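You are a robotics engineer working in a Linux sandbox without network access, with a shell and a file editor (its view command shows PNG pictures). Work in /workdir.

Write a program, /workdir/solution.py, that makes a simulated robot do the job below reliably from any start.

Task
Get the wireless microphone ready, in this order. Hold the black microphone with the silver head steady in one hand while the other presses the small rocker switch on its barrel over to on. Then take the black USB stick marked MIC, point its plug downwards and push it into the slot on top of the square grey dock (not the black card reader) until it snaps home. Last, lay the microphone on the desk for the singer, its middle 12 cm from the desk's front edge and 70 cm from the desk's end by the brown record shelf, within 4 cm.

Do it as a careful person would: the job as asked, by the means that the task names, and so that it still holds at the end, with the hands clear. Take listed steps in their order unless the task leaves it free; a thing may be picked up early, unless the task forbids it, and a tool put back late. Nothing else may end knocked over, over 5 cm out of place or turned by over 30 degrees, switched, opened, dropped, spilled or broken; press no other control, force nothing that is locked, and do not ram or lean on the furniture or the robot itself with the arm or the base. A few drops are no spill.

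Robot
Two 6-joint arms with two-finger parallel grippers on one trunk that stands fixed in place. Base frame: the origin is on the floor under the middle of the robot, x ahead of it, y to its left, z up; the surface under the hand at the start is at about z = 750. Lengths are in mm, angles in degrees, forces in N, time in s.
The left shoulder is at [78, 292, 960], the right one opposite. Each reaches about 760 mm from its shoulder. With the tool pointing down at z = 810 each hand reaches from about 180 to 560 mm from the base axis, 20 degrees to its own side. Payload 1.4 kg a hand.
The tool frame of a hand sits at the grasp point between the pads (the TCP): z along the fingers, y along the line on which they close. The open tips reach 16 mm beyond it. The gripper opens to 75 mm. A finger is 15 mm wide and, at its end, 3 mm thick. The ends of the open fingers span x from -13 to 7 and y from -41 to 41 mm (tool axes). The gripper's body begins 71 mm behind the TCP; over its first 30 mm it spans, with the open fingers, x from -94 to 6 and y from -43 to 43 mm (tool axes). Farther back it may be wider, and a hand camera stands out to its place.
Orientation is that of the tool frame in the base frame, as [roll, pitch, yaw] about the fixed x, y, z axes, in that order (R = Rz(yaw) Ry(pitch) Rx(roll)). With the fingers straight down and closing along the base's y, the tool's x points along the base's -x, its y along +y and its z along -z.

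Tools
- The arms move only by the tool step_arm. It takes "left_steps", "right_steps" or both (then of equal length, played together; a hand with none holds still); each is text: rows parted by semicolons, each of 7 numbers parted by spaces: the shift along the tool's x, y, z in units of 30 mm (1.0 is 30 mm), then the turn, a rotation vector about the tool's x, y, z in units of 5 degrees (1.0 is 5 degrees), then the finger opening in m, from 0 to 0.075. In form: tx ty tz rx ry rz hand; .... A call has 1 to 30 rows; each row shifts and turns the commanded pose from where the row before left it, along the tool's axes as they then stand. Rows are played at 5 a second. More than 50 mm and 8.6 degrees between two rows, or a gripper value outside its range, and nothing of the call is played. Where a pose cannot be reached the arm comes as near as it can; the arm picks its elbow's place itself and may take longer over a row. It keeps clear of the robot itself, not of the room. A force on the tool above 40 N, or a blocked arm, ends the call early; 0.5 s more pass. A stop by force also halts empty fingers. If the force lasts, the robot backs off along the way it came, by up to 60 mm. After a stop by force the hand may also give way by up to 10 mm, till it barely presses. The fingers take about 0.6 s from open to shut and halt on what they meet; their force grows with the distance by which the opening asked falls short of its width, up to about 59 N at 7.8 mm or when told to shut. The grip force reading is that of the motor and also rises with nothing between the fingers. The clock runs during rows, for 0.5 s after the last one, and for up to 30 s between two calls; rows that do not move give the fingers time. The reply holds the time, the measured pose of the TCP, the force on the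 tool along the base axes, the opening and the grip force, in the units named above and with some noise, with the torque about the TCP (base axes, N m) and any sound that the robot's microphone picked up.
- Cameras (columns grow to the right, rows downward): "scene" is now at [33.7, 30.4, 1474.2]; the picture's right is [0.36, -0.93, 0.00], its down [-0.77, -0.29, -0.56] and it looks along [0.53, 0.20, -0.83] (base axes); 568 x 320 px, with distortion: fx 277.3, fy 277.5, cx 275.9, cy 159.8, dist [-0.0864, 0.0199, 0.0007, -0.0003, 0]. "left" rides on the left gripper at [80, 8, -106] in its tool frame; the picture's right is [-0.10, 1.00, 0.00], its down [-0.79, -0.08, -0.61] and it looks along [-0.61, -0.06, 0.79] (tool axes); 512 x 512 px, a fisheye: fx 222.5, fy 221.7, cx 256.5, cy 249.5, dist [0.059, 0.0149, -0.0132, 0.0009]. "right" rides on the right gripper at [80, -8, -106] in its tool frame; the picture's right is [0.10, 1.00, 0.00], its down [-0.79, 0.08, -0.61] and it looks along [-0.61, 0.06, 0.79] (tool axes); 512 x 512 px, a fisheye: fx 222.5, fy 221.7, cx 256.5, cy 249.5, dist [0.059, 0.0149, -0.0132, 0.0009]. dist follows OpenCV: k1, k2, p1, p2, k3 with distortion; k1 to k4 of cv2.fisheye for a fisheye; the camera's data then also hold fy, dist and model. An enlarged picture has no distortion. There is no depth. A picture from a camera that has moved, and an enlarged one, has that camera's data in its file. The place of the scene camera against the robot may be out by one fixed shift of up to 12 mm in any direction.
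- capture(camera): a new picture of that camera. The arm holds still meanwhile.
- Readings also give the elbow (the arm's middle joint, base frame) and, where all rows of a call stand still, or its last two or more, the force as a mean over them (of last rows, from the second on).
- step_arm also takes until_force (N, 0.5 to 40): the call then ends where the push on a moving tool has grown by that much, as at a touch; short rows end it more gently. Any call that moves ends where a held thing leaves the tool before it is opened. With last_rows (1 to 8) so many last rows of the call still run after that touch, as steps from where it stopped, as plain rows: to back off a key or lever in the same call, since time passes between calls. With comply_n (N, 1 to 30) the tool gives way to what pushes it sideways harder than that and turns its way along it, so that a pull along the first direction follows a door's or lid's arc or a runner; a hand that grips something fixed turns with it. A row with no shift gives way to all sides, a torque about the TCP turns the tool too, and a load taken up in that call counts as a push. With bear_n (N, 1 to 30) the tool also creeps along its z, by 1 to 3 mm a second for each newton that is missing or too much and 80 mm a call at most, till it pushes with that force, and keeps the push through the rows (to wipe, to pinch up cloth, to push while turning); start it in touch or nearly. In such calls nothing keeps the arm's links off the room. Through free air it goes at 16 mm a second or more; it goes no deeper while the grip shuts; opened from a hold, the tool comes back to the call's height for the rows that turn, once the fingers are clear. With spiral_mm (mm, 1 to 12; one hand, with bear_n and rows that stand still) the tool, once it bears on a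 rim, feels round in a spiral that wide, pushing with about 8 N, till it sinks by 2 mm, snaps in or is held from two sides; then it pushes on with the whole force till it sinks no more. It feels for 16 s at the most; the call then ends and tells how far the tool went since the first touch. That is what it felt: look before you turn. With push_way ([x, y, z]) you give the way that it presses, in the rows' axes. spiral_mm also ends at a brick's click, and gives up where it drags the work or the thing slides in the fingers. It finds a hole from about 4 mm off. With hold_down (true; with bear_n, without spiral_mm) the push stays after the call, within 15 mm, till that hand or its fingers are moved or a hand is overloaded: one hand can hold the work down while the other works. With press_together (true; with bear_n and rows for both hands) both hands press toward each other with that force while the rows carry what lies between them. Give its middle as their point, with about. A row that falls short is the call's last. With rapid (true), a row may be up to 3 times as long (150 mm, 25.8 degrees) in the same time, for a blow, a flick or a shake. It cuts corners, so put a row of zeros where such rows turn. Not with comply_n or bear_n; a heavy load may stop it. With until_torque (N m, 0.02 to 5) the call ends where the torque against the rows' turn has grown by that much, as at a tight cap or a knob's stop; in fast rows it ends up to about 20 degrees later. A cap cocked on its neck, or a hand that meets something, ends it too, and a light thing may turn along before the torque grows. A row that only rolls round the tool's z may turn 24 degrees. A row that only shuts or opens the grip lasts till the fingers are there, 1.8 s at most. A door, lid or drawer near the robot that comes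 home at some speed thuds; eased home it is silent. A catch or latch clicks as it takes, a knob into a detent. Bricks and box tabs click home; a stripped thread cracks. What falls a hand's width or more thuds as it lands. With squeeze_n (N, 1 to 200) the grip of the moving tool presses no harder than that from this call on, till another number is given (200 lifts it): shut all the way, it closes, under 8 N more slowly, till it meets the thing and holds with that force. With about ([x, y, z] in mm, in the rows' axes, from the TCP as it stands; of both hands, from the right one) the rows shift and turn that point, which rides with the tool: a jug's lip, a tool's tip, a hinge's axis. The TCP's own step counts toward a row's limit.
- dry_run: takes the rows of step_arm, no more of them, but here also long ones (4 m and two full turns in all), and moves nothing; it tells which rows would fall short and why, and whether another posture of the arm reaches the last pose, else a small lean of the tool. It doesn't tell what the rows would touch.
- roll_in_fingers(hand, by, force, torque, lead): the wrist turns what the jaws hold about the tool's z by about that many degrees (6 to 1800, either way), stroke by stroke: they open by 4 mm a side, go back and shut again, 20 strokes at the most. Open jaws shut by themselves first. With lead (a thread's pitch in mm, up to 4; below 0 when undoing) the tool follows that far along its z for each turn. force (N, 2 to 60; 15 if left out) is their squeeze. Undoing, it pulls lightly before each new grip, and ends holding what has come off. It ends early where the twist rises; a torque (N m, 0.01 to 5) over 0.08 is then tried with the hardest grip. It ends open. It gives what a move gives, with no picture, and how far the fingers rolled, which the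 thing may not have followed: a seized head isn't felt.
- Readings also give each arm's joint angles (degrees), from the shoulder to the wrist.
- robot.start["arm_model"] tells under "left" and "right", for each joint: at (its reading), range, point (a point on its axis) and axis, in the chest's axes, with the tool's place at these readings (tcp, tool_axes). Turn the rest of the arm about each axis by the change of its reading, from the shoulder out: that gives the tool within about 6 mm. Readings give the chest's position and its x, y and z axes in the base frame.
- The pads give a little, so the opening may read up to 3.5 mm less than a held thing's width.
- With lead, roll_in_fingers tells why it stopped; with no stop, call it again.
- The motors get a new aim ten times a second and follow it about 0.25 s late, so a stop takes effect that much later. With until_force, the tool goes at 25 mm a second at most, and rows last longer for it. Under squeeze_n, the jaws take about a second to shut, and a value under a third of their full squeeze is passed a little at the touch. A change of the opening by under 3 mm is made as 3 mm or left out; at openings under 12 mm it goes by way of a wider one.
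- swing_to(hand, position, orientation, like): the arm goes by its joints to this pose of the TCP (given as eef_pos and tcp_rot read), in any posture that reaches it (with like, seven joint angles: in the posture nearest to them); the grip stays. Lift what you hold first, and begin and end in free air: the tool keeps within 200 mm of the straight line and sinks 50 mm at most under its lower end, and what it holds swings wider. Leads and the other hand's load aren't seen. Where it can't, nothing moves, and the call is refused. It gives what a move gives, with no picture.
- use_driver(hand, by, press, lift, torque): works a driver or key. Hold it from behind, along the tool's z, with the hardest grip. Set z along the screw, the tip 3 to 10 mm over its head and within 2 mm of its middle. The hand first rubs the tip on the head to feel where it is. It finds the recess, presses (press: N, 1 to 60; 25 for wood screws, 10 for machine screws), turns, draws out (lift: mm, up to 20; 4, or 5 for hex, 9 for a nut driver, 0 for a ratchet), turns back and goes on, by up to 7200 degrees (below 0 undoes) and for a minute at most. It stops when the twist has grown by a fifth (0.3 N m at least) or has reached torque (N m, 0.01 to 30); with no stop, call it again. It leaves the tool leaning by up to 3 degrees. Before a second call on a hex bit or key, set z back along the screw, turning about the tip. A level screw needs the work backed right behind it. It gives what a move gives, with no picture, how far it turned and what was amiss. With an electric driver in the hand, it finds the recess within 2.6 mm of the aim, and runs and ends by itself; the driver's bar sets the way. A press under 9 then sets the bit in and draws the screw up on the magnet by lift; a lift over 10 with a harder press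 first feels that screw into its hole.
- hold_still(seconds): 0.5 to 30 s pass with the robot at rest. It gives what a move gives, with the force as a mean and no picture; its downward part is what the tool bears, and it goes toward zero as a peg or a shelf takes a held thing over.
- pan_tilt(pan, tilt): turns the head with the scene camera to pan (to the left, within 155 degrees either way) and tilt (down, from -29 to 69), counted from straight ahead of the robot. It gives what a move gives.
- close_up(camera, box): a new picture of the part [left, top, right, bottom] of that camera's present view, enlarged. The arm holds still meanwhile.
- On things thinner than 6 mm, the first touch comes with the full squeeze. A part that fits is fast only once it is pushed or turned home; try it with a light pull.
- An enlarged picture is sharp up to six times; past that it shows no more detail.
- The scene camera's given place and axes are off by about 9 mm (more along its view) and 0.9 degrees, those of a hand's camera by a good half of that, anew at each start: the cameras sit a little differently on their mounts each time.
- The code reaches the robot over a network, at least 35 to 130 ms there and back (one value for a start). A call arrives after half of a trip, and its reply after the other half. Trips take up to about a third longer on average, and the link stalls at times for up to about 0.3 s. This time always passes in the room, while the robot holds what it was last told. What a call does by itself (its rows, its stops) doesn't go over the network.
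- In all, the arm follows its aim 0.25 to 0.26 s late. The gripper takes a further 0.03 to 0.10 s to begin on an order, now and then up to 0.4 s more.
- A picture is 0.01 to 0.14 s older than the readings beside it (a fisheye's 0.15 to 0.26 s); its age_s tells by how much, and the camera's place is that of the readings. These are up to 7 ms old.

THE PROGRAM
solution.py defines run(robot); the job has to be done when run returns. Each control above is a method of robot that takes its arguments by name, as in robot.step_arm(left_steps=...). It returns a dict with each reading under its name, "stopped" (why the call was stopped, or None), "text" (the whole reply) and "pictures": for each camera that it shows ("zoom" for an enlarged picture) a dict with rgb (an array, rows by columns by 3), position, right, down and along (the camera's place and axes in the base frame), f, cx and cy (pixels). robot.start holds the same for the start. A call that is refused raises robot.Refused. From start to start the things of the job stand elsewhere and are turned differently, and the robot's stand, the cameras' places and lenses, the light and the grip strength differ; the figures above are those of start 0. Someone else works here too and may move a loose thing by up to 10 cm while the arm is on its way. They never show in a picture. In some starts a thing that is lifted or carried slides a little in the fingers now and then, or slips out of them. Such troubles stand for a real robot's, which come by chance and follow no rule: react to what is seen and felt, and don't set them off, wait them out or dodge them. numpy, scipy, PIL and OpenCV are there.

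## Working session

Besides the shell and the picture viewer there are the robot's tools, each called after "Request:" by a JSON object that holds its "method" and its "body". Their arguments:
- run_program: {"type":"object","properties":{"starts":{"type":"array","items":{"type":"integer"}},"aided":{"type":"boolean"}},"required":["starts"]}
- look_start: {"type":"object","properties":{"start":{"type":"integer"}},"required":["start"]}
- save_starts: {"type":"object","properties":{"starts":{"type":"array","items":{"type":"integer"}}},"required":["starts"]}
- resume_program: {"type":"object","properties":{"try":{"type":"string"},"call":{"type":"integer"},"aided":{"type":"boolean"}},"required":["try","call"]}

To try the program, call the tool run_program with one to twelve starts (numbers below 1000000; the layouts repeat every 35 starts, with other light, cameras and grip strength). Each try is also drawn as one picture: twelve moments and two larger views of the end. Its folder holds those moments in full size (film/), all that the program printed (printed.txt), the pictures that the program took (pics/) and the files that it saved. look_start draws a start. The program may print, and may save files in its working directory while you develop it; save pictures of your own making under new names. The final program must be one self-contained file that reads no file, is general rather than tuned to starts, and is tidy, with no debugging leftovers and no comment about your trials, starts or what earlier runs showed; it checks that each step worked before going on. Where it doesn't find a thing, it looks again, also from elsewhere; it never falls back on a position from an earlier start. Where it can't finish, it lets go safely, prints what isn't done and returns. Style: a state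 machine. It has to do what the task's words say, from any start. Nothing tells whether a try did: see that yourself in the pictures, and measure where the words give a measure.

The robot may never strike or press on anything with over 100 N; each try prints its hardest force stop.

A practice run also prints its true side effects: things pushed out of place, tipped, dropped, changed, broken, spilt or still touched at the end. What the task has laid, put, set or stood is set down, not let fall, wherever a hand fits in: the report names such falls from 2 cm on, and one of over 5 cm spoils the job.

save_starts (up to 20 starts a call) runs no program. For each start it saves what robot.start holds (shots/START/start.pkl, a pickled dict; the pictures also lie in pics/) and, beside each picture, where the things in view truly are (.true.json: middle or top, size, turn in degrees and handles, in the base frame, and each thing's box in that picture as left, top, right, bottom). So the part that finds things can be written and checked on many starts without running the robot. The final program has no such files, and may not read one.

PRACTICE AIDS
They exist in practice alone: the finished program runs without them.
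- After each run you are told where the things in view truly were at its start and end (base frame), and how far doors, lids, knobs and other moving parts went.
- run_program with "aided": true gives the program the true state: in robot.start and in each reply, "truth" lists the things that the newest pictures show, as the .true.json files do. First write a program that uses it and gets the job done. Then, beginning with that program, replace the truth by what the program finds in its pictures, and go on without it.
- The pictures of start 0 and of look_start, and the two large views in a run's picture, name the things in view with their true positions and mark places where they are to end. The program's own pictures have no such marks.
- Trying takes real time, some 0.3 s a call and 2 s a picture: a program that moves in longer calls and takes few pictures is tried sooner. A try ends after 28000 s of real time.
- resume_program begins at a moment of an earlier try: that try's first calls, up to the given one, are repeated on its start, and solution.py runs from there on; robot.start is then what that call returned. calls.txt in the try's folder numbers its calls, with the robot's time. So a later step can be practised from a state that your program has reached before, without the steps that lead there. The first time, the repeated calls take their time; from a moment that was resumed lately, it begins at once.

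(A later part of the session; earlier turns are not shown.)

```bash
cd /workdir && cat src/p3_things.py && cat src/p4_arm.py
```

```text
# ---------------------------------------------------------------- the things

def lathe(*profile):
    """Points of a round body about the x axis, from (x, radius) pairs."""
    return np.array([(x, *r * heading(a)[:2]) for x, r in profile for a in range(0, 360, 10)])


def printed(corners, height, tone):
    return np.array([(x, y, height) for x, y in corners]), lambda points: UP, tone


def oblong(left, right, low, high):
    return [(left, low), (right, low), (right, high), (left, high)]


def arc(x, half_x, half_y, first, last):
    return [(x + half_x * heading(a)[0], half_y * heading(a)[1]) for a in np.linspace(first, last, 17)]


# The microphone: x runs to its head, z to its switch.
MIC = Shape([(lathe((-99, 14.0), (-98, 15.0), (3, 17.3)), 1), (lathe((2, 17.3), (44, 21.4)), 1),
             (lathe((44, 21.8), (49.5, 25.5), (78, 25.5), (97, 16.5), (99, 10)), 1)],
            [(lathe((44, 21.5)), lambda points: unit(points * [0, 1, 1]), 0)])
MIC_BODY = Balls.along(((-84, 0, 0, 16), (40, 0, 0, 21), 10), ((62, 0, 0, 26), (74, 0, 0, 26), 2))
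ROCKER = Shape([(rounded_box([-8.2, -4.5, 0.8], [8.2, 4.5, 5.2], 1.0), -1)],
               [printed(arc(-3.7, 1.5, 1.5, 0, 340), 5.2, -1), printed(oblong(2.2, 5.2, -0.25, 0.25), 5.2, -1)])
SWITCH_OFF, SWITCH_ON = (Pose((-22, 0, 15.8), turn(angle * LEFT)) for angle in (-10, 10))
PRESS_POINT = np.array([5.0, 0.0, 5.2])

# The stick: x runs to its plug, z out of its label.
LETTER_M = [(5.5, 4.6), (3.7, 4.6), (3.7, -3.1), (1.7, 4.6), (0.2, 4.6), (-1.9, -3.1), (-1.9, 4.6), (-3.6, 4.6),
            (-3.6, -4.6), (-0.9, -4.6), (0.9, 2.1), (2.8, -4.6), (5.5, -4.6)]
LETTER_C = arc(-13, -4.75, 4.85, 32, 328) + arc(-13, -2.6, 3.05, 328, 32)
STICK = Shape([(rounded_box([-27, -9.5, -4.5], [15, 9.5, 4.5], 1.5), 1), (rounded_box([14, -6, -2.25], [27, 6, 2.25]), 1)],
              [printed(letter, 4.6, -1) for letter in (LETTER_M, oblong(-7.25, -5.35, -4.6, 4.6), LETTER_C)])
STICK_BODY = Balls.along(((-20, 0, 0, 10), (20, 0, 0, 10), 5))

# The dock: its origin is the slot, y runs to its back, away from the words "label to back".
WORDS = [oblong(left, right, -23.1, -19.5) for left, right in ((-19.4, -5.3), (-2.7, 2.8), (5.3, 19.2))]
DOCK = Shape([(rounded_box([-35, -35, -27.5], [35, 35, 0], 5.7), 1)],
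             [printed(oblong(-6.4, 6.4, -2.6, 2.6), 0, 1)] + [printed(word, 0, -1) for word in WORDS])
DOCK_BODY = Balls.along(*[((-23, y, -13, 14), (23, y, -13, 14), 4) for y in (-23, -8, 8, 23)])


def mic_lying(place, yaw, roll=0.0):
    return flat((place[0], place[1], DESK + 21.5), yaw) @ Pose(R=turn(-4 * LEFT) @ turn(roll * AHEAD))


def stick_lying(place, yaw, roll=0):
    return flat((place[0], place[1], DESK + (9.5 if roll % 180 else 4.5)), yaw) @ Pose(R=turn(roll * AHEAD))


def roll_of(pose):
    return np.degrees(np.arctan2(pose.R[2, 1], pose.R[2, 2]))


def patch(view, pose, left, right, low, high, height):
    """The colours on an oblong of a thing."""
    x, y = np.meshgrid(np.linspace(left, right, 24), np.linspace(low, high, 8))
    points = np.stack([x, y, np.full_like(x, height)], axis=-1)
    return view.sample(view.rgb, view.project(pose @ points)).reshape(-1, 3).astype(float)


def find_switch(view, mic, rolls, covers=()):
    """The microphone's pose rolled to where its switch is seen, the switch's pose, and how well that fits."""
    guesses = [mic @ Pose(R=turn(roll * AHEAD)) @ SWITCH_OFF for roll in rolls]
    guesses = [guess for guess in guesses if guess.R[:, 2] @ unit(view.eye - guess.p) > -0.1] or guesses
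    fits = [refine(view, ROCKER, start, start, (2, 1, 1, 4, 12, 2), covers) for start in search(view, ROCKER, guesses, 4, grain=0.4)]
    switch, score = max(fits, key=lambda fit: fit[1])
    _, y, z = mic.inv() @ switch.p
    return mic @ Pose(R=turn(np.degrees(np.arctan2(-y, z)) * AHEAD)), switch, score


def find_mic(view, place):
    """Only a black barrel with a lighter head counts."""
    guesses = [mic_lying(view.at_height(place, DESK + 21.5), yaw) for yaw in range(0, 360, 8)]
    mic, score = recognise(view, MIC, guesses, (20, 20, 20, 0.1, 1.5, 4), 70)
    mic = Pose(view.at_height(mic.p, DESK + 21.5), mic.R)
    barrel, head = (np.percentile(patch(view, mic, *span, -8, 8, 0), share) for span, share in (((-90, 30), 80), ((58, 88), 50)))
    if barrel > min(0.8 * head, 0.45 * np.percentile(view.grey, 70)):
        return mic, 0.0
    return find_switch(view, mic, range(-180, 180, 8))[0], score


def find_stick(view, place):
    """Only a black stick counts, and only one with the right label unless that faces away."""
    best, score = None, 0.0
    for roll in (0, 180, 90, -90):
        guesses = [stick_lying(place, yaw, roll) for yaw in range(0, 360, 10)]
        stick, fit = recognise(view, STICK, guesses, (20, 20, 15, 1, 1, 5), 18) if abs(roll) != 90 else \
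            recognise(view, STICK, guesses, (20, 15, 20, 1, 5, 1), 18)
        top = patch(view, flat(stick.p, bearing(stick.R[:, 0])), -24, 12, -3, 3, guesses[0].p[2] - DESK).max(axis=1)
        lettered = np.ptp(np.percentile(top, [15, 85])) > 0.2 * np.median(view.grey)
        if np.percentile(top, 15) < 0.42 * np.median(view.grey) and lettered == (roll == 0) and fit > score:
            best, score = stick_lying(view.at_height(stick.p, guesses[0].p[2]), bearing(stick.R[:, 0]), roll), fit
        if score > 0.75:
            break
    return best, score


def find_dock(view, place):
    """Only a box with words beside its slot counts, and not a black one."""
    guesses = [flat(view.at_height(place, DESK + 18) + 11 * UP, yaw) for yaw in range(0, 360, 10)]
    dock, score = recognise(view, DOCK, guesses, (20, 20, 15, 8, 8, 5), 35)
    turned = [dock @ flat((0, 0, 0), yaw) for yaw in (0, 90, 180, 270)]
    dock = max(turned, key=lambda pose: np.ptp(np.percentile(patch(view, pose, -18, 18, -24, -19, 0).sum(axis=1), [20, 90])))
    dock, score = locate(view, DOCK, dock, (20, 20, 15, 8, 8, 5), 4)
    black = np.median(patch(view, dock, -20, 20, 6, 26, 0)) < 0.25 * np.percentile(view.grey, 70)
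    height = DESK + 27.5 * dock.R[2, 2] + 33 * np.abs(dock.R[2, :2]).sum()
    return Pose(view.at_height(dock.p, height), dock.R), 0.0 if black else score


# ---------------------------------------------------------------- the desk, from the head's camera

def disc(mm, cell):
    return cv2.getStructuringElement(cv2.MORPH_ELLIPSE, (int(mm / cell) | 1,) * 2)


class Desk:
    """The desk's top as seen from above: its corner by the shelf, and what is dark on it."""

    CELL = 3.0

    def __init__(self, view):
        x, y = np.meshgrid(np.arange(100, 1300, self.CELL), np.arange(-700, 800, self.CELL), indexing="ij")
        self.grid = np.stack([x, y, np.full_like(x, DESK)], axis=-1)
        uv = view.project(self.grid)
        shown = view.shows(uv)
        self.corner = self.find_corner(np.log(view.sample(view.grey, uv) + 25), shown)
        light = view.sample(view.rgb, uv).max(axis=2).astype(np.float32)
        bare = cv2.blur(cv2.morphologyEx(light, cv2.MORPH_CLOSE, np.ones((41, 41))), (9, 9))
        self.on_top = shown & (self.margin(self.grid) > 4)
        self.darkness = np.clip(1 - light / np.maximum(bare, 1), 0, 1) * self.on_top
        self.black = (light < 0.33 * np.percentile(light[self.on_top], 70)) & self.on_top

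    def find_corner(self, level, shown):
        """The corner's frame: x runs along the front edge away from the shelf's end, y into the desk."""
        slope = np.stack(np.gradient(cv2.GaussianBlur(level, (0, 0), 1.2)), axis=-1)
        strong = shown & (np.hypot(slope[..., 0], slope[..., 1]) > 0.02)
        places, slope = self.grid[strong][:, :2], slope[strong]

        def brightest_step(angles, chosen):
            lines = []
            for angle in angles:
                normal = heading(angle)[:2]
                rise = slope[chosen] @ normal
                rise = np.clip(rise, 0, 0.2) * (rise > 0.95 * np.hypot(*slope[chosen].T))
                votes = np.convolve(np.bincount((places[chosen] @ normal + 2000).astype(int), rise, 4000), np.hanning(11), "same")
                lines.append((votes.max(), angle, votes.argmax() - 1999.5))
            return max(lines)[1:]

        inward, front = brightest_step(np.arange(-80, 10, 0.5), np.hypot(*places.T) < 1000)
        depth = places @ heading(inward)[:2] - front
        along, end = brightest_step(np.arange(-3, 3.1, 0.5) + inward - 90, (depth > 10) & (depth < 350))
        corner = np.linalg.solve([heading(inward)[:2], heading(along)[:2]], [front, end])
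        return flat((*corner, DESK), inward - 90)

    def margin(self, points):
        """How far points lie inside the front edge and the end."""
        return (self.corner.inv() @ points)[..., :2].min(axis=-1)

    def spots(self, length, width, count, grey=False):
        """The places within reach that look most like a black or grey oblong of that size."""
        near = np.s_[:250, 60:410]
        grid, likeness = self.grid[near], self.darkness[near]
        if grey:
            likeness = np.exp(-((likeness - 0.6) / 0.13) ** 2)
        u, v = np.mgrid[-36:37, -36:37] * self.CELL
        merit = np.zeros_like(likeness)
        for c, s, _ in map(heading, range(0, 180, 12)):
            beyond = np.maximum(np.abs(u * c + v * s) - length / 2, np.abs(v * c - u * s) - width / 2)
            body, ring = beyond < 0, (beyond > 4) & (beyond < 16)
            merit = np.maximum(merit, cv2.filter2D(likeness, -1, np.float32(body / body.sum() - 0.7 * ring / ring.sum())))
        merit *= self.on_top[near]
        for _ in range(count):
            place = grid.reshape(-1, 3)[merit.argmax()]
            yield place
            merit[np.linalg.norm(grid - place, axis=-1) < length * 0.6] = 0

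    def clutter(self, known):
        """Black things other than the known ones, as balls; wide ones count as taller."""
        found = Balls()
        for width, radius, stride in ((24, 13, 4), (130, 38, 10)):
            core = cv2.erode(cv2.morphologyEx(self.black.astype(np.uint8), cv2.MORPH_OPEN, disc(width, self.CELL)),
                             disc(1.5 * radius, self.CELL))
            centres = self.grid[::stride, ::stride][core[::stride, ::stride] > 0] + radius * UP
            centres = centres[(cdist(centres, known.centres) - known.radii).min(axis=1) > 16]
            found += Balls(centres, np.full(len(centres), radius))
        return found


# ---------------------------------------------------------------- moving and looking

class Setback(Exception):
    """A step did not work out."""


class Thing:
    """Something of the job, with the pose that it is believed to have."""

    def __init__(self, name, shape, body):
        self.name, self.shape, self.body, self.pose = name, shape, body, None

    def balls(self):
        return self.body.at(self.pose) if self.pose else Balls()


class Link:
    """The robot, with its newest readings."""

    def __init__(self, robot):
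        self.robot, self.readings = robot, robot.start

    def call(self, control, **arguments):
        try:
            reply = getattr(self.robot, control)(**arguments)
        except self.robot.Refused as refusal:
            raise Setback(f"{control} was refused: {refusal}") from refusal
        if "left_eef_pos" in reply:
            self.readings = reply
        return reply

    def enlarge(self, camera, whole, points, margin):
        """An enlarged picture of points, with a margin (mm); whole is that camera's full view."""
        uv = whole.project((points[:, None] + margin * np.vstack([np.eye(3), -np.eye(3)])).reshape(-1, 3))
        size = np.array(whole.grey.shape[::-1])
        half = np.clip(np.ptp(uv, axis=0) / 2, size / 12, size / 3)
        middle = np.clip((uv.min(axis=0) + uv.max(axis=0)) / 2, half, size - half)
        box = [int(edge) for edge in (*(middle - half), *(middle + half))]
        return self.call("close_up", camera=camera, box=box)["pictures"]["zoom"]


def finger_outlines(opening, whole=False):
    corners = np.array([(1, 7.2, -9), (1, 2.7, 16), (1, 0, 16), (-10.8, 0, 16.8), (-40.4, 0, -22)])
    if whole:
        corners = np.vstack([corners, [(6, 0, -70), (6, 30, -65), (-80, 0, -70), (-80, 30, -65)]])
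    return [(corners + [0, opening / 2, 0]) * [1, sign, 1] for sign in (-1, 1)]


class Arm:
    """One arm. Its readings are off by a shift and a turn, which each sight of a known thing measures anew."""

    def __init__(self, link, side):
        self.link, self.side = link, side
        self.view = View(link.readings["pictures"][side], self.reading.inv())
        self.shift, self.turn = np.zeros(3), np.zeros(3)
        self.lens_shift = None
        self.aim, self.asked_opening = self.reading, 75.0
        self.way, self.lead = np.zeros(6), np.zeros(6)
        self.thing = self.hold = None

    @property
    def reading(self):
        angles = Rotation.from_euler("xyz", self.link.readings[self.side + "_tcp_rot"], degrees=True)
        return Pose(self.link.readings[self.side + "_eef_pos"], angles.as_matrix())

    @property
    def pose(self):
        return self.reading.moved(self.shift, self.turn)

    @property
    def opening(self):
        return self.link.readings[self.side + "_opening"]

    def joints(self, pose=None):
        """The joint angles as they read now, or as they will read in a pose."""
        joints = joints_for(self.side, self.reading if pose is None else pose.moved(-self.shift, -self.turn))
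        if joints is None:
            raise Setback(f"the {self.side} arm cannot reach that far")
        return joints

    def pose_at(self, joints):
        return tool_at(self.side, joints).moved(self.shift, self.turn)

    def balls(self):
        return hand_body(self.opening).at(self.pose)

    def take(self, thing):
        self.thing, self.hold = thing, self.pose.inv() @ thing.pose

    def send(self, aims, **options):
        """Plays rows that lead through these aims."""
        rows = []
        for goal in aims:
            for aim in self.aim.line_to(goal, 48, 8.3):
                shift, by = self.aim.way_to(aim)
                numbers = (*(shift @ self.aim.R / 30), *(by @ self.aim.R / 5), self.asked_opening / 1000)
                rows.append(" ".join(f"{number:.5f}" for number in numbers))
                self.aim = aim
        for first in range(0, len(rows), 30):
            reply = self.link.call("step_arm", **{self.side + "_steps": ";".join(rows[first:first + 30])}, **options)
            if self.thing:
                self.thing.pose = self.pose @ self.hold
            if reply["stopped"] or "as far as the arm can" in reply["text"]:
                self.aim = self.reading
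                raise Setback(f"the {self.side} arm fell short: {reply['stopped'] or 'out of reach'}")

    def follow(self, route):
        """Goes through joint angles, one set a row. Each joint's aim leads by its friction and by what it lacked."""
        aims, last = [], self.joints()
        for joints in route:
            moving = np.abs(joints - last) > FRICTION / 4
            self.way, last = np.where(moving, np.sign(joints - last), self.way), np.where(moving, joints, last)
            aim = joints + FRICTION * self.way + self.lead
            aims.append(tool_at(self.side, np.clip(aim, JOINT_LOW - 8 * np.eye(6)[2], JOINT_HIGH)))
        self.send(aims + aims[-1:] * 2)

    def learn(self, joints):
        """Adds to the lead of the joints that have stopped short of these angles."""
        miss = joints - self.joints()
        self.lead += 0.7 * np.clip(miss, -2, 2) * (miss * self.way > 0)

    def move(self, goal, step=15.0, within=4.0, tries=5):
        """In a straight line, with corrections till the fingertips are that near their place."""
        for attempt in range(tries):
            if attempt:
                self.learn(self.joints(goal))
            self.follow([self.joints(pose) for pose in self.pose.line_to(goal, step)])
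            if np.linalg.norm(self.pose @ TIP - goal @ TIP) < within:
                break

    def relax(self):
        """Puts each joint's aim in the middle of its friction."""
        self.way[:] = 0
        self.follow([self.joints()])

    def nudge(self, point, shift):
        """Moves a point of the tool a little with the light joints. The aim is only shifted, as turns come in coarse
        steps; the shoulder's share of that is lost in its friction."""
        joints, light = self.joints(), [0, 2, 3]
        change = np.zeros(6)
        change[light] = np.linalg.solve(levers(self.side, joints, point)[light].T, shift)
        way = np.where(np.abs(change) > FRICTION / 8, np.sign(change), self.way)
        change += 0.8 * FRICTION * (way - self.way)
        change[1], self.way = -change[2] - change[3], way
        self.send([self.aim.moved(change @ levers(self.side, joints, WRIST))] * 2)

    def trim(self, point, place, within, tries=8):
        """Brings a point of the tool the last millimetres to its place."""
        for _ in range(tries):
            miss = place - self.pose @ point
            if np.linalg.norm(miss * [1, 1, 0.4]) < within:
                break
            self.nudge(point, 0.8 * miss)

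    def travel(self, goal, obstacles):
        """By the joints, in an arch as high as the obstacles ask."""
        first, last = self.joints(), self.joints(goal)
        body = hand_body(self.opening) + Balls(TIP[None], np.array([8.0]))
        if self.thing:
            body += self.thing.body.at(self.hold)

        def room(pose):
            return min(body.at(pose).gap(obstacles), body.at(pose).height())

        routes, wanted = [], min(40, room(self.pose) - 3, room(goal) - 3)
        count = 4 + int(max(np.abs(last - first).max() / 6, self.pose.gap_to(goal)[0] / 30))
        for arch in (0, 3, 6, 10, 15, 22):
            route = [first + (last - first) * s - np.eye(6)[1] * arch * min(1, 4 * s, 4 - 4 * s)
                     for s in np.linspace(0, 1, count + 1)[1:]]
            routes.append((min(room(self.pose_at(joints)) for joints in route), -arch, route))
            if routes[-1][0] >= wanted:
                break
        self.follow(max(routes)[2])
        if self.pose.gap_to(goal)[0] > 6:
            self.move(goal)

    def fingers(self, opening, **options):
        self.asked_opening = opening
        self.send([self.aim] * 5, **options)

    def look(self, points, margin):
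        """An enlarged picture of the points, from the hand as it is believed to stand."""
        picture = self.link.enlarge(self.side, self.view, self.pose.inv() @ points, margin)
        return View(picture, self.pose @ Pose(np.zeros(3) if self.lens_shift is None else self.lens_shift) @ self.reading.inv())

    def covers(self):
        """What the fingers and the thing in them hide."""
        held = [self.thing.pose @ points for points, _ in self.thing.shape.solids] if self.thing else []
        return [self.pose @ points for points in finger_outlines(self.opening, whole=True)] + held

    def gauge_camera(self):
        """Finds where the camera sits against the open fingers, which must have the bright desk behind them."""
        outlines = finger_outlines(self.opening)
        view = self.look(self.pose @ np.vstack([points[:4] for points in outlines]), 14)
        seen, score = locate(view, Shape([(points, 1) for points in outlines]), self.pose, (4, 4, 4, 0.4, 0.4, 0.4), 12, tries=12)
        if score > 0.45:
            self.lens_shift = (0 if self.lens_shift is None else self.lens_shift) + TIP - self.pose.inv() @ (seen @ TIP)

    def adopt(self, seen, believed):
        """Puts the difference between a thing as seen and as believed down to the arm's readings."""
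        self.shift, self.turn = self.reading.way_to(believed @ seen.inv() @ self.pose)
        if self.thing:
            self.thing.pose = self.pose @ self.hold

    def sight(self, thing, doubt, hidden=()):
        """Takes the arm's bearings from a thing that is within doubt (mm) of where it is believed to be."""
        self.link.call("hold_still", seconds=0.5)
        view = self.look(thing.balls().centres, thing.body.radii.max() + doubt)
        angle = 1 + doubt / 9
        spread = (*[doubt / 3] * 3, 0.1 if thing.shape is MIC else angle, angle, angle)
        seen, score = locate(view, thing.shape, thing.pose, spread, doubt, self.covers() + list(hidden))
        if score < 0.3:
            raise Setback(f"the {self.side} hand does not see the {thing.name} where it was")
        self.adopt(seen, thing.pose)

    def gauge_hold(self, doubt):
        """Finds how the thing sits in the fingers."""
        self.link.call("hold_still", seconds=0.5)
        thing = self.thing
        view = self.look(thing.balls().centres, thing.body.radii.max() + doubt)
        seen, score = locate(view, thing.shape, thing.pose, (*[doubt / 2] * 3, *[doubt] * 3), doubt, self.covers()[:2])
        if score < 0.3:
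            raise Setback(f"the {thing.name} is not seen in the {self.side} hand")
        thing.pose = seen
        self.take(thing)
```

```bash
cd /workdir && cat src/p5_plans.py && cat src/p6_job.py && cat dev/xp.py dev/e8.py && cat dev/build.sh dev/debug.py
```

```text
# ---------------------------------------------------------------- choosing poses

PARKED = {side: leaning(-UP, -AHEAD, 0, np.zeros(3), np.array(place))
          for side, place in (("left", (250, 470, 1030)), ("right", (230, -500, 1030)))}


def optimise(merit, low, high, draws=250):
    """The values between low and high with the best merit, by random draws that close in; and that merit."""
    dice = np.random.default_rng(0)
    low, high = np.array(low, float), np.array(high, float)
    best, top = None, -np.inf
    for width, count in ((None, draws), (0.25, 80), (0.1, 80), (0.04, 60)):
        for _ in range(count):
            values = np.clip(dice.normal(best, width * (high - low)), low, high) if width else dice.uniform(low, high)
            value = merit(*values)
            if value > top:
                best, top = values, value
    return best, top


def mic_grip(mic, along, lean, roll=0.0):
    """A tool pose across the barrel, leant toward the tail, with the tips below the axis."""
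    level = mic @ Pose(R=turn((roll - roll_of(mic)) * AHEAD))
    return level @ leaning(-UP, -AHEAD, lean, TIP, np.array([along, 0, -10]))


def plan_press(mic, hold, desk, obstacles):
    """Where the left hand offers the microphone, and the right hand's pose on the end of its switch."""
    left, right = hand_body(32).at(hold.inv()), hand_body(0)

    def poses(x, y, yaw, roll, side, lean):
        offered = mic.moved((x, y, 14), yaw * UP) @ Pose(R=turn((roll - roll_of(mic)) * AHEAD))
        return offered, leaning(-UP, heading(side), lean, TIP, offered @ SWITCH_OFF @ PRESS_POINT)

    def merit(x, y, yaw, roll, side, lean):
        offered, tool = poses(x, y, yaw, roll, side, lean)
        reach = min(slack("left", offered @ hold.inv()), slack("right", tool, tool.moved(60 * UP)))
        if reach < 0:
            return reach - 100
        body = MIC_BODY.at(offered)
        way = body + MIC_BODY.at(mic.line_to(offered, np.hypot(x, y) / 1.9 + 1, 90)[0])
        room = min(reach, left.at(offered).gap(right.at(tool)) / 2, right.at(tool).gap(body + obstacles), left.at(offered).height(),
                   way.gap(obstacles) + 15 - min(5, MIC_BODY.at(mic).gap(obstacles)), desk.margin(body.centres).min())
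        return min(room, 15) - np.hypot(x, y) / 40 - abs(yaw) / 20 - abs(roll) / 10 - abs(lean - 35) / 6

    return poses(*optimise(merit, (-150, -150, -35, -25, -180, 15), (80, 80, 35, 25, -60, 52))[0])


SEATED = Pose(15 * UP, np.column_stack([-UP, -AHEAD, LEFT]))  # the stick in the dock
PLUG = 27 * AHEAD
PAD = np.array([-8.0, 0.0, 12.0])
STEEP = 55  # the least lean at which a hand that points along the stick can take it off the desk


def tail_grip(side, lean):
    """The tool on the stick's tail, pointing to the plug and leant toward the side that a roll would turn up."""
    return Pose(R=turn(-side * AHEAD)) @ leaning(AHEAD, UP, lean, PAD, np.array([-13.0, 0, 0]))


def desk_grip(roll, camera, lean, along):
    """The tool across the stick as it lies, with its camera toward the plug (+1) or the tail (-1)."""
    low = 9.5 if roll % 180 else 4.5
    grip = leaning(-UP, camera * AHEAD, lean, TIP, np.array([along, 0, -low]))
    return Pose(R=turn(-roll * AHEAD)) @ grip.moved(max(0.0, -low - (grip @ HEEL)[2]) * UP)


def room_for(side, opening, obstacles, tool, lift=70):
    """The least of the joints' slack and the hand's clearances, at a pose and above it."""
    reach = slack(side, tool, tool.moved(lift * UP))
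    if reach < 0:
        return reach - 100
    hand = hand_body(opening).at(tool)
    return min(reach, hand.gap(obstacles), hand.height() + 12)


def plan_insertion(dock, obstacles, up):
    """For each side of the stick, the right hand's best lean toward it, best first. The side that is up is taken
    straight off the desk."""
    plans = []
    for side in (0, 90, 180, -90):
        for lean in (STEEP,) if side == up else range(20, 56, 5):
            room = room_for("right", 20, obstacles, dock @ SEATED @ tail_grip(side, lean), 60)
            plans.append((min(room, 20) - abs(lean - 30) / 4, side, lean))
    return sorted(plans, reverse=True)


def plan_handover(left_grip, right_grip, desk, obstacles):
    """Where the left hand offers the stick to the right one."""
    left, right = hand_body(20).at(left_grip), hand_body(40).at(right_grip)
    hands = left + right + right.at(Pose(-45 * right_grip.R[:, 2])) + STICK_BODY

    def offered(x, y, height, yaw, pitch, roll):
        return flat((x, y, DESK + height), yaw) @ Pose(R=turn(pitch * LEFT) @ turn(roll * AHEAD))

    def merit(*values):
        stick = offered(*values)
        tool = stick @ right_grip
        reach = min(slack("left", stick @ left_grip), slack("right", tool, tool.moved(-45 * tool.R[:, 2])))
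        if reach < 0:
            return reach - 100
        body = hands.at(stick)
        return min(reach, body.gap(obstacles) - 10, body.height() - 5, desk.margin(stick.p) / 3, 20) - values[2] / 20

    return offered(*optimise(merit, (300, -150, 25, -30, 0, -60), (500, 100, 110, 130, 75, 60), 1500)[0])


def plan_move(stick, side, grip, wanted, desk, obstacles):
    """Where one hand should lay the stick for a wanted (side, grip) to take it; and the room that this leaves."""

    def laid(x, y, yaw):
        return stick_lying((x, y), yaw, round(roll_of(stick) / 90) * 90)

    def merit(*values):
        pose = laid(*values)
        room = min(room_for(side, 40, obstacles, pose @ grip), room_for(wanted[0], 40, obstacles, pose @ wanted[1]),
                   STICK_BODY.at(pose).gap(obstacles) - 20, desk.margin(pose.p) - 50)
        return min(room, 18) - np.dot(stick.gap_to(pose), (1 / 40, 1 / 30))

    values, top = optimise(merit, (*(stick.p[:2] - 200), -180), (*(stick.p[:2] + 200), 180), 800)
    return top, laid(*values)


# ---------------------------------------------------------------- the job

class Job:
    """The state machine: each state is a method that does its step, checks it and names the next state."""

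    def __init__(self, robot):
        self.link = Link(robot)
        self.left, self.right = Arm(self.link, "left"), Arm(self.link, "right")
        self.mic = Thing("microphone", MIC, MIC_BODY)
        self.stick = Thing("MIC stick", STICK, STICK_BODY)
        self.dock = Thing("dock", DOCK, DOCK_BODY)
        self.desk = self.whole = self.side = self.lean = None
        self.clutter = Balls()
        self.switched = self.plugged = self.laid = False

    # ---- helpers

    def obstacles(self, *but):
        """All that is in the way, but for these things and arms and what the arms hold."""
        but += tuple(arm.thing for arm in but if isinstance(arm, Arm))
        parts = [part for part in (self.mic, self.stick, self.dock, self.left, self.right) if part not in but]
        return sum((part.balls() for part in parts), self.clutter)

    def park(self, arm):
        arm.travel(PARKED[arm.side].moved(arm.shift, arm.turn), self.obstacles(arm))

    def find(self, thing, finder, places, margin):
        best = 0.45
        for place in places:
            pose, score = finder(View(self.link.enlarge("scene", self.whole, place[None], margin)), place)
            if score > best:
                thing.pose, best = pose, score
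            if best > 0.6:
                break
        if best == 0.45:
            raise Setback(f"the {thing.name} is not in sight")

    def pick(self, arm, thing, grip, opening, widths):
        goal = thing.pose @ grip
        arm.asked_opening = opening
        arm.travel(goal.moved(75 * UP), self.obstacles(arm))
        if arm.lens_shift is None:
            self.link.call("hold_still", seconds=0.5)
            arm.gauge_camera()
        arm.sight(thing, 35)
        arm.move(goal.moved(30 * UP))
        arm.sight(thing, 8)
        arm.move(goal.moved(8 * UP), step=10)
        arm.relax()
        arm.trim(TIP, goal @ TIP + 7 * UP, 1.5)
        arm.move(goal.moved(-UP), step=4, within=2.5, tries=2)
        arm.fingers(0, squeeze_n=200)
        if not widths[0] < arm.opening < widths[1]:
            raise Setback(f"the {arm.side} hand has missed the {thing.name}")
        arm.take(thing)

    def set_down(self, arm, pose, opening):
        goal = pose @ arm.hold.inv()
        arm.move(goal.moved(12 * UP), step=12)
        arm.move(goal.moved(-4 * UP), step=4, within=6, tries=2)
        arm.thing.pose, arm.thing = pose, None
        arm.fingers(opening)
        arm.lead[:] = 0
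        arm.move(arm.pose.moved(70 * UP), within=15)

    # ---- states

    def clear_hands(self):
        for arm in (self.right, self.left):
            if arm.pose.p[2] < DESK + 200:
                arm.move(arm.pose.moved((-30, 0, 70)), within=20)
            self.park(arm)
        return self.survey

    def survey(self):
        self.link.call("pan_tilt", pan=3, tilt=54)
        self.link.call("hold_still", seconds=0.6)
        self.whole = View(self.link.call("capture", camera="scene")["pictures"]["scene"])
        self.desk = Desk(self.whole)
        self.find(self.mic, find_mic, self.desk.spots(180, 34, 3), 100)
        self.find(self.dock, find_dock, self.desk.spots(66, 66, 5, grey=True), 70)
        self.find(self.stick, find_stick, self.desk.spots(50, 18, 8), 40)
        self.clutter = self.desk.clutter(self.mic.balls() + self.dock.balls() + self.stick.balls())
        return self.take_stick

    def take_stick(self):
        stick, obstacles = self.stick, self.obstacles(self.stick, self.left, self.right)
        up = round(roll_of(stick.pose) / 90) * 90
        up = 180 if up == -180 else up
        widths = (4, 12) if up % 180 else (14, 22)
        _, self.side, self.lean = plan_insertion(self.dock.pose, obstacles, up)[0]
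        taker, grip = (self.right, desk_grip(up, 1, STEEP - 90, -5)) if self.side == up else (self.left, desk_grip(up, -1, 5, 4))
        if room_for(taker.side, 40, obstacles, stick.pose @ grip) > 8:
            self.pick(taker, stick, grip, 40, widths)
            taker.move(taker.pose.moved(30 * UP), step=10, within=8)
            return self.insert_stick if taker is self.right else self.hand_over
        moves = []
        for arm in (self.left, self.right):
            for camera in (-1, 1):
                room, hold = max(((room_for(arm.side, 40, obstacles, stick.pose @ hold) - lean / 9, hold) for lean in (0, 15, 30)
                                  for hold in [desk_grip(up, camera, lean, -6)]), key=lambda item: item[0])
                if room > 0:
                    merit, pose = plan_move(stick.pose, arm.side, hold, (taker.side, grip), self.desk, obstacles)
                    moves.append((min(room, merit), arm, hold, pose))
        if not moves:
            raise Setback("neither hand reaches the MIC stick")
        _, arm, hold, pose = max(moves, key=lambda move: move[0])
        self.pick(arm, stick, hold, 40, widths)
        arm.move(arm.pose.moved(15 * UP), step=8, within=6)
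        self.set_down(arm, pose, 40)
        self.park(arm)
        return self.take_stick

    def hand_over(self):
        left, right, stick = self.left, self.right, self.stick
        left.gauge_hold(5)
        grip = tail_grip(self.side, self.lean)
        offered = plan_handover(left.hold.inv(), grip, self.desk, self.obstacles(left, right))
        left.travel(offered @ left.hold.inv(), self.obstacles(left))
        right.asked_opening = 36
        if right.lens_shift is None:
            right.travel(leaning(-UP, heading(-160), 10, TIP, self.desk.corner @ (820, 150, 130)), self.obstacles(right))
            self.link.call("hold_still", seconds=0.5)
            right.gauge_camera()
        goal = stick.pose @ grip
        right.travel(goal.moved(-60 * goal.R[:, 2]), self.obstacles(right))
        for doubt, back in ((35, 30), (8, 0)):
            self.link.call("hold_still", seconds=0.5)
            note(left.look(np.array([stick.pose.p, right.pose @ TIP]), 35), Shape([(p, 1) for p in finger_outlines(right.opening)]), right.pose, 0)
            right.sight(stick, doubt, left.covers()[:2])
            right.move(goal.moved(-back * goal.R[:, 2]), step=8, within=2.5)
        note(left.look(np.array([stick.pose.p, right.pose @ TIP]), 35), Shape([(p, 1) for p in finger_outlines(right.opening)]), right.pose, 0)
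        right.fingers(0, squeeze_n=200)
        left.thing = None
        left.fingers(40)
        right.take(stick)
        left.move(left.pose.moved(-60 * left.pose.R[:, 2]), within=15)
        self.park(left)
        return self.insert_stick

    def insert_stick(self):
        right, stick, dock = self.right, self.stick, self.dock
        right.gauge_hold(6)
        goal = dock.pose @ SEATED @ right.hold.inv()
        axis = dock.pose.R[:, 2]
        right.travel(goal.moved(75 * axis), self.obstacles(right))
        for doubt, height in ((35, 40), (8, 22), (3, 18)):
            right.sight(dock, doubt)
            right.gauge_hold(2)
            goal = dock.pose @ SEATED @ right.hold.inv()
            right.move(goal.moved(height * axis), step=8, within=2.5)
        return self.push

    def push(self):
        return None


def run(robot):
    job = Job(robot)
    state = job.clear_hands
    while state:
        state = state()

def tools(self):
    R,stick,dock=self.right,self.stick,self.dock; link=self.link
    def rep(tag):
        r=link.readings; rel=dock.pose.inv()@stick.pose
        say(tag,'plug',rel@PLUG,'turn',SEATED.way_to(rel)[1],'F',r['right_ft_force'],r['right_moment'],'aim-q',np.round(joints_for('right',R.aim)-R.joints(),2).tolist(),R.reading.way_to(R.aim)[0])
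    def view():
        link.call('hold_still',seconds=0.5); v=R.look(dock.pose@np.array([[0,0,0],[0,0,30.]]),22); note(v,STICK,stick.pose,0); link.call('capture',camera='right')
        say([(link.truth[k]['centre'],link.truth[k]['yaw']) for k in('usb dock','microphone receiver')])
    return R,stick,dock,dock.pose.R[:,2],link,rep,view

def tools(self):
    R,stick,dock=self.right,self.stick,self.dock; link=self.link
    def rep(tag):
        r=link.readings; rel=dock.pose.inv()@stick.pose
        say(tag,'plug',rel@PLUG,'turn',SEATED.way_to(rel)[1],'F',r['right_ft_force'],r['right_moment'],'aim-q',np.round(joints_for('right',R.aim)-R.joints(),2).tolist(),R.reading.way_to(R.aim)[0])
    def view():
        link.call('hold_still',seconds=0.5); v=R.look(dock.pose@np.array([[0,0,0],[0,0,30.]]),22); note(v,STICK,stick.pose,0); link.call('capture',camera='right')
        say([(link.truth[k]['centre'],link.truth[k]['yaw']) for k in('usb dock','microphone receiver')])
    return R,stick,dock,dock.pose.R[:,2],link,rep,view
def push(self):
    R,stick,dock,axis,link,rep,view=tools(self)
    s=np.array([-1,-1,0.]); P=R.hold@PLUG
    def tool(off,tilt):
        Rm=turn(np.cross(UP,s*[15,10,0])*tilt)@SEATED.R
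        return dock.pose@Pose(np.array(off)*(s+UP)-Rm@PLUG,Rm)@R.hold.inv()
    def at(): return dock.pose.inv()@(stick.pose@PLUG)*(s+UP)
    def press(poses,f0,f1):
        aims=[]
        for p,f in zip(poses,np.linspace(f0,f1,len(poses)+1)[1:]):
            q=R.joints(p); per=levers('right',q,P)@(-axis)/STIFFNESS
            aims.append(tool_at('right',q+per*f+FRICTION*np.sign(per)*[0,1,0.5,0.5,0,0]))
        R.send(aims+aims[-1:])
    for trial in range(7):
        R.move(tool((-3,-3,9),1),step=5,within=3); R.sight(dock,6); R.gauge_hold(1); tr=[at()]
        press([tool((-3,-3,z),1) for z in (7,5,3,2)],0,0.2); tr.append(at())
        press([tool((-3,-3,2),1)]*2,0.2,1); tr.append(at())
        for k in range(3):
            press([tool((-3+3.3*(k+d),-3+2.7*(k+d),1-k),1) for d in (.25,.5,.75,1)],1,1); tr.append(at())
        say('trial',trial,*tr); view()
        if trial>=5 and at()[2]<-1.5: break
        R.move(R.pose.moved(-9*stick.pose.R[:,0]),step=3,within=4); R.sight(dock,10)
    x,y,z=at(); f0=1
    try:
        for t in (0.66,0.33,0):
            press([tool((x+0.5,y+0.5,z),t+d) for d in(0.22,0.11,0)],f0,1.5); f0=1.5; rep(('tilt',t)); z=at()[2]
        view()
        for f in (3,5,7):
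            press([tool(at(),0)]*4,f0,f); f0=f; rep(f)
    except Setback as e: say(e); rep('stop')
    view()
    with open('snap9.pkl','wb') as fh: p=_P(fh); p.robot=link.robot; p.dump((self,'push')); LOG.write(f'== snap 9 call {link.count}\n')
Job.push=push
#!/bin/bash
# build.sh [experiment.py] -> solution.py with debug hooks;  build.sh final -> tidy program; build.sh resume RUN N [experiment.py]
cd /workdir
if [ "$1" = final ]; then cat src/p*.py > solution.py
elif [ "$1" = resume ]; then R=$(ls -d /workdir/runs/$2*|head -1); (cat src/p*.py ${4:+dev/$4}; echo "RESUME='$R/snap$3.pkl'"; cat dev/debug.py) > solution.py; basename $R; grep "== snap $3 " $R/log.txt
else cat src/p*.py ${1:+dev/$1} dev/debug.py > solution.py; fi
python3 -m py_compile solution.py


# ================================================================ debug hooks (dev only)
import pickle, time
np.set_printoptions(precision=1, suppress=True, linewidth=200)
FITS, SHEET = [], []
def _name(shape): return {id(MIC):'mic',id(STICK):'stick',id(DOCK):'dock',id(ROCKER):'rocker'}.get(id(shape),'other')
def _pic(v): return dict(rgb=v.rgb,position=v.eye,right=v.axes[0],down=v.axes[1],along=v.axes[2],f=v.focal[0],cx=v.centre[0],cy=v.centre[1])
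def note(view,shape,pose,score,guess=None,covers=(),spread=None,radius=None):
    im=(255*(view.rgb[:,:,::-1]/255.)**0.7).astype(np.uint8)
    for u in view.project(pose@shape.edges(view,pose,4.0,covers)[0]):
        if view.shows(u): im[int(round(u[1])),int(round(u[0]))]=(0,0,255)
    cv2.putText(im,f'{len(FITS)} {_name(shape)} {score:.2f} t{LINK[0].readings["t"]:.0f}',(4,20),0,0.7,(255,255,0),2)
    cv2.imwrite(f'fit{len(FITS):02d}.png',im)
    g=guess or pose
    FITS.append(dict(name=_name(shape),pic=_pic(view),pose=(pose.p,pose.R),guess=(g.p,g.R),covers=list(covers),spread=spread,radius=radius,score=score,t=LINK[0].readings['t'],readings={k:v for k,v in LINK[0].readings.items() if k not in('pictures','truth','arm_model')}))
    if guess is not None: LOG.write(f'   fit {len(FITS)-1} {_name(shape)} {score:.2f} {guess.way_to(pose)[0]} {guess.way_to(pose)[1]}\n')
LOG=open('log.txt','w',buffering=1); LINK=[None]
_locate,_find_switch=locate,find_switch
def locate(view,shape,guess,spread,radius,covers=(),tries=50):
    pose,score=_locate(view,shape,guess,spread,radius,covers,tries)
    if view.rgb.shape[0]==512: note(view,shape,pose,score,guess,covers,spread,radius)
    return pose,score
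def find_switch(view,mic,rolls,covers=()):
    r=_find_switch(view,mic,rolls,covers); note(view,ROCKER,r[1],r[2],mic@SWITCH_OFF,covers); return r
_call=Link.call
def _logged(self,control,**a):
    LINK[0]=self; r=_call(self,control,**a); self.count=getattr(self,'count',0)+1
    if 'truth' in r: self.truth={**getattr(self,'truth',{}),**{t['name']:t for t in r['truth']}}
    if 'left_eef_pos' in r and control!='hold_still':
        std=('eef_pos','tcp_rot','ft_force','moment','_opening','finger_force','joint angles','elbow','chest','head pan','joints allow','mean force')
        extra=[l for l in r['text'].split('\n') if not any(k in l[:30] for k in std) and not l.startswith('t:')]
        h='left' if 'left_steps' in a else 'right'; o={k:v for k,v in a.items() if 'steps' not in k}
        LOG.write(f"{self.count} {r['t']:.1f} {h[0]} n{a.get(h+'_steps','').count(';')+1} {o or ''} {r[h+'_eef_pos']} {r[h+'_tcp_rot']} F{r[h+'_ft_force']} o{r[h+'_opening']}/{r[h+'_finger_force']} {extra or ''}\n")
    return r
Link.call=_logged
def say(*a): LOG.write('# '+' '.join(str(x) for x in a)+'\n')
_G=globals(); SNAPS=[0]
class _P(pickle.Pickler):
    def persistent_id(self,o):
        if o is self.robot: return 'robot'
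        if isinstance(o,(type,Shape,Balls)):
            for k,v in _G.items():
                if v is o and k[0]!='_' and k not in('Rotation',): return k
class _U(pickle.Unpickler):
    def persistent_load(self,k): return self.robot if k=='robot' else _G[k]
def _wrap(name):
    f=getattr(Job,name)
    def g(self):
        if not (RESUME and SNAPS[0]==0):
            with open(f'snap{SNAPS[0]}.pkl','wb') as fh: p=_P(fh); p.robot=self.link.robot; p.dump((self,name))
        LOG.write(f'== snap {SNAPS[0]} {name} call {getattr(self.link,"count",0)} t {self.link.readings["t"]}\n'); SNAPS[0]+=1
        try: return f(self)
        except Setback as e: LOG.write(f'!! {name}: {e}\n'); raise
    g.__name__=name; setattr(Job,name,g)
RESUME=globals().get('RESUME')
if 'Job' in _G:
    _names=[n for n in Job.__dict__ if n[0]!='_']
    for _n in _names[_names.index('clear_hands'):]: _wrap(_n)
    if RESUME:
        def _init(self,robot):
            with open(RESUME,'rb') as fh: u=_U(fh); u.robot=robot; job,name=u.load()
            self.__dict__.update(job.__dict__); self.link.readings=robot.start if 'left_eef_pos' in robot.start else self.link.readings; LINK[0]=self.link
            self.clear_hands=lambda: (self.__dict__.pop('clear_hands'),getattr(self,globals().get('GOTO') or name))[1]
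        Job.__init__=_init
_run=run
def run(robot):
    try: _run(robot)
    finally: pickle.dump(FITS,open('fits.pkl','wb'))
```

```bash
cd /workdir && cat dev/e5.py dev/lib.py dev/common.py dev/sheet.py dev/views.py dev/mont.py; ls runs; ls runs/024_start0 | head -50
```

```text
def run(robot):
    link=Link(robot); L,R=Arm(link,'left'),Arm(link,'right'); none=Balls(np.zeros((0,3)),np.zeros(0))
    for a in (R,L):
        if a.pose.p[2]<950: a.move(a.pose.moved((-40,0,70)))
        a.travel(PARKED[a.side],none)
    link.call('pan_tilt',pan=3,tilt=54); link.call('hold_still',seconds=0.6)
    whole=View(link.call('capture',camera='scene')['pictures']['scene']); desk=Desk(whole)
    def find(f,spots,margin):
        for p in spots:
            pose,sc=f(View(link.enlarge('scene',whole,p[None],margin)),p); print(f.__name__,p,sc)
            if sc>0.45: return pose
    mic=Thing('mic',MIC,MIC_BODY,find(find_mic,desk.spots(180,34,3),100))
    dock=Thing('dock',DOCK,DOCK_BODY,find(find_dock,desk.spots(66,66,4,True),70))
    obstacles=desk.clutter(mic.balls())+dock.balls()
    grip=mic_grip(mic.pose,-62,35); L.asked_opening=56
    L.travel(grip.moved(75*UP),obstacles+mic.balls()); link.call('hold_still',seconds=0.5); L.gauge_camera(); print('lens',L.lens_shift)
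    L.sight(mic,35); print('err',L.shift,L.turn)
    L.move(grip.moved(35*UP)); L.sight(mic,8); print('err',L.shift,L.turn)
    L.move(grip,step=12,within=2); L.fingers(0); L.take(mic); home=mic.pose
    offered,tool,top,v=plan_press(mic.pose,L.hold,desk,obstacles); print(top,v)
    L.move(L.pose.moved(14*UP),step=7); L.move(offered@L.hold.inv(),step=12)
    link.call('hold_still',seconds=0.5)
    vw=L.look(mic.balls().centres,30); seen,sc=locate(vw,MIC,mic.pose,(3,3,3,.1,4,2),8,L.covers()[:2])
    vw=View(link.enlarge('scene',whole,mic.balls().centres,40)); note(vw,MIC,mic.pose,0)
    R.asked_opening=40; R.travel(tool.moved(60*UP),obstacles+mic.balls()+L.balls()); link.call('hold_still',seconds=0.5); R.gauge_camera(); print('lens',R.lens_shift)
    R.fingers(0,squeeze_n=15); R.sight(mic,35,L.covers()[:2]); print('err',R.shift,R.turn)
    def switch():
        link.call('hold_still',seconds=0.5); vw=R.look((mic.pose@SWITCH_OFF).p[None],25)
        m,sw,sc=find_switch(vw,mic.pose,range(-30,31,6),R.covers()); return m,sw
    m,sw=switch()
    for h in (25,10):
        R.move(Pose(tool.p+sw@PRESS_POINT-tool@TIP+h*UP,tool.R),within=2); m,sw=switch(); print('tip',sw.inv()@(R.pose@TIP))
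    p0=Pose(tool.p+sw@PRESS_POINT-tool@TIP,tool.R); R.move(p0.moved(4*UP),within=1.5)
    for k in range(9):
        r=R.play([R.pose.moved(-2*m.R[:,2])]*2); t=[t['now'] for t in link.call('capture',camera='right').get('truth',[]) if t['name']=='microphone switch']
        print(k,sw.inv()@(R.pose@TIP),r['right_ft_force'],L.reading.p,r['left_ft_force'],t)
        if t and t[0]>8: break
    R.move(p0.moved(25*UP)); switch(); R.move(tool.moved(60*UP)); switch(); R.sight(mic,8,L.covers()[:2])
    R.travel(PARKED['right'],obstacles+L.balls())
    L.move((home@L.hold.inv()).moved(14*UP),step=12); L.move(home@L.hold.inv(),step=6); L.thing=None; L.fingers(56); L.move(L.pose.moved(75*UP)); L.sight(mic,15)
    vw=L.look((mic.pose@SWITCH_OFF).p[None],25); find_switch(vw,mic.pose,range(-30,31,6))
    L.travel(PARKED['left'],obstacles); link.call('hold_still',seconds=0.5); find(find_mic,[mic.pose.p],100)
import glob,sys
for _f in sorted(glob.glob('/workdir/src/p*.py')): exec(compile(open(_f).read(),_f,'exec'))
np.set_printoptions(precision=1,suppress=True,linewidth=200)
import pickle, json, numpy as np, cv2
def load(s):
    return pickle.load(open(f'/workdir/shots/{s}/start.pkl','rb'))
def truth(s):
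    T={}
    for c in ('scene','left','right'):
        for t in json.load(open(f'/workdir/shots/{s}/pics/000_{c}.true.json'))['things']:
            T.setdefault(t['name'],t)
    return T
import sys,glob,cv2,numpy as np
from dbg import tile
run=glob.glob(f'/workdir/runs/{sys.argv[1]}*')[0]; cols=int(sys.argv[2]); sc=float(sys.argv[3])
fs=[f'{run}/fit{int(k):02d}.png' for k in sys.argv[4:]] or sorted(glob.glob(run+'/fit*.png'))
cv2.imwrite('/workdir/dev/v.png',tile([cv2.resize(cv2.imread(f),None,fx=sc,fy=sc,interpolation=cv2.INTER_AREA) for f in fs],cols))
import pickle,subprocess,glob,sys
F=pickle.load(open(glob.glob(f'/workdir/runs/{sys.argv[1]}*/fits.pkl')[0],'rb'))
subprocess.run(['python3','/workdir/dev/sheet.py',*sys.argv[1:4]]+[str(i) for i,f in enumerate(F) if f['score']==0])
import sys, cv2, numpy as np
# usage: mont.py out cols scale files...
out,cols,sc=sys.argv[1],int(sys.argv[2]),float(sys.argv[3])
ims=[]
for f in sys.argv[4:]:
    im=cv2.imread(f); im=cv2.resize(im,None,fx=sc,fy=sc,interpolation=cv2.INTER_AREA if sc<1 else cv2.INTER_CUBIC)
    p=f.split('/'); lab=(p[-3].split('_')[-1]+' ' if len(p)>2 else '')+p[-1][:-4]
    cv2.putText(im,lab,(4,14),0,0.45,(0,255,255),1); ims.append(im)
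H=max(i.shape[0] for i in ims); W=max(i.shape[1] for i in ims)
ims=[cv2.copyMakeBorder(i,0,H-i.shape[0],0,W-i.shape[1],0) for i in ims]
while len(ims)%cols: ims.append(ims[0]*0)
cv2.imwrite(out,np.vstack([np.hstack(ims[i:i+cols]) for i in range(0,len(ims),cols)]))
002_start1
004_start0
005_start1
005_start10
005_start11
005_start12
005_start2
005_start3
005_start4
005_start5
005_start6
005_start7
005_start8
005_start9
006_start0
007_start0
008_start0
009_start0
010_start0
011_start0
012_start0
013_start0
014_start3
015_start0
016_start0
017_start0
018_start0
019_start0
020_start0
021_start0
022_start0
023_start0
024_start0
calls.txt
film
film.png
fit00.png
fit01.png
fit02.png
fit03.png
fit04.png
fit05.png
fit06.png
fit07.png
fit08.png
fit09.png
fit10.png
fit11.png
fit12.png
fit13.png
fit14.png
fit15.png
fit16.png
fit17.png
fit18.png
fit19.png
fit20.png
fit21.png
fit22.png
fit23.png
fit24.png
fits.pkl
log.txt
pics
printed.txt
snap9.pkl
solution.py
```

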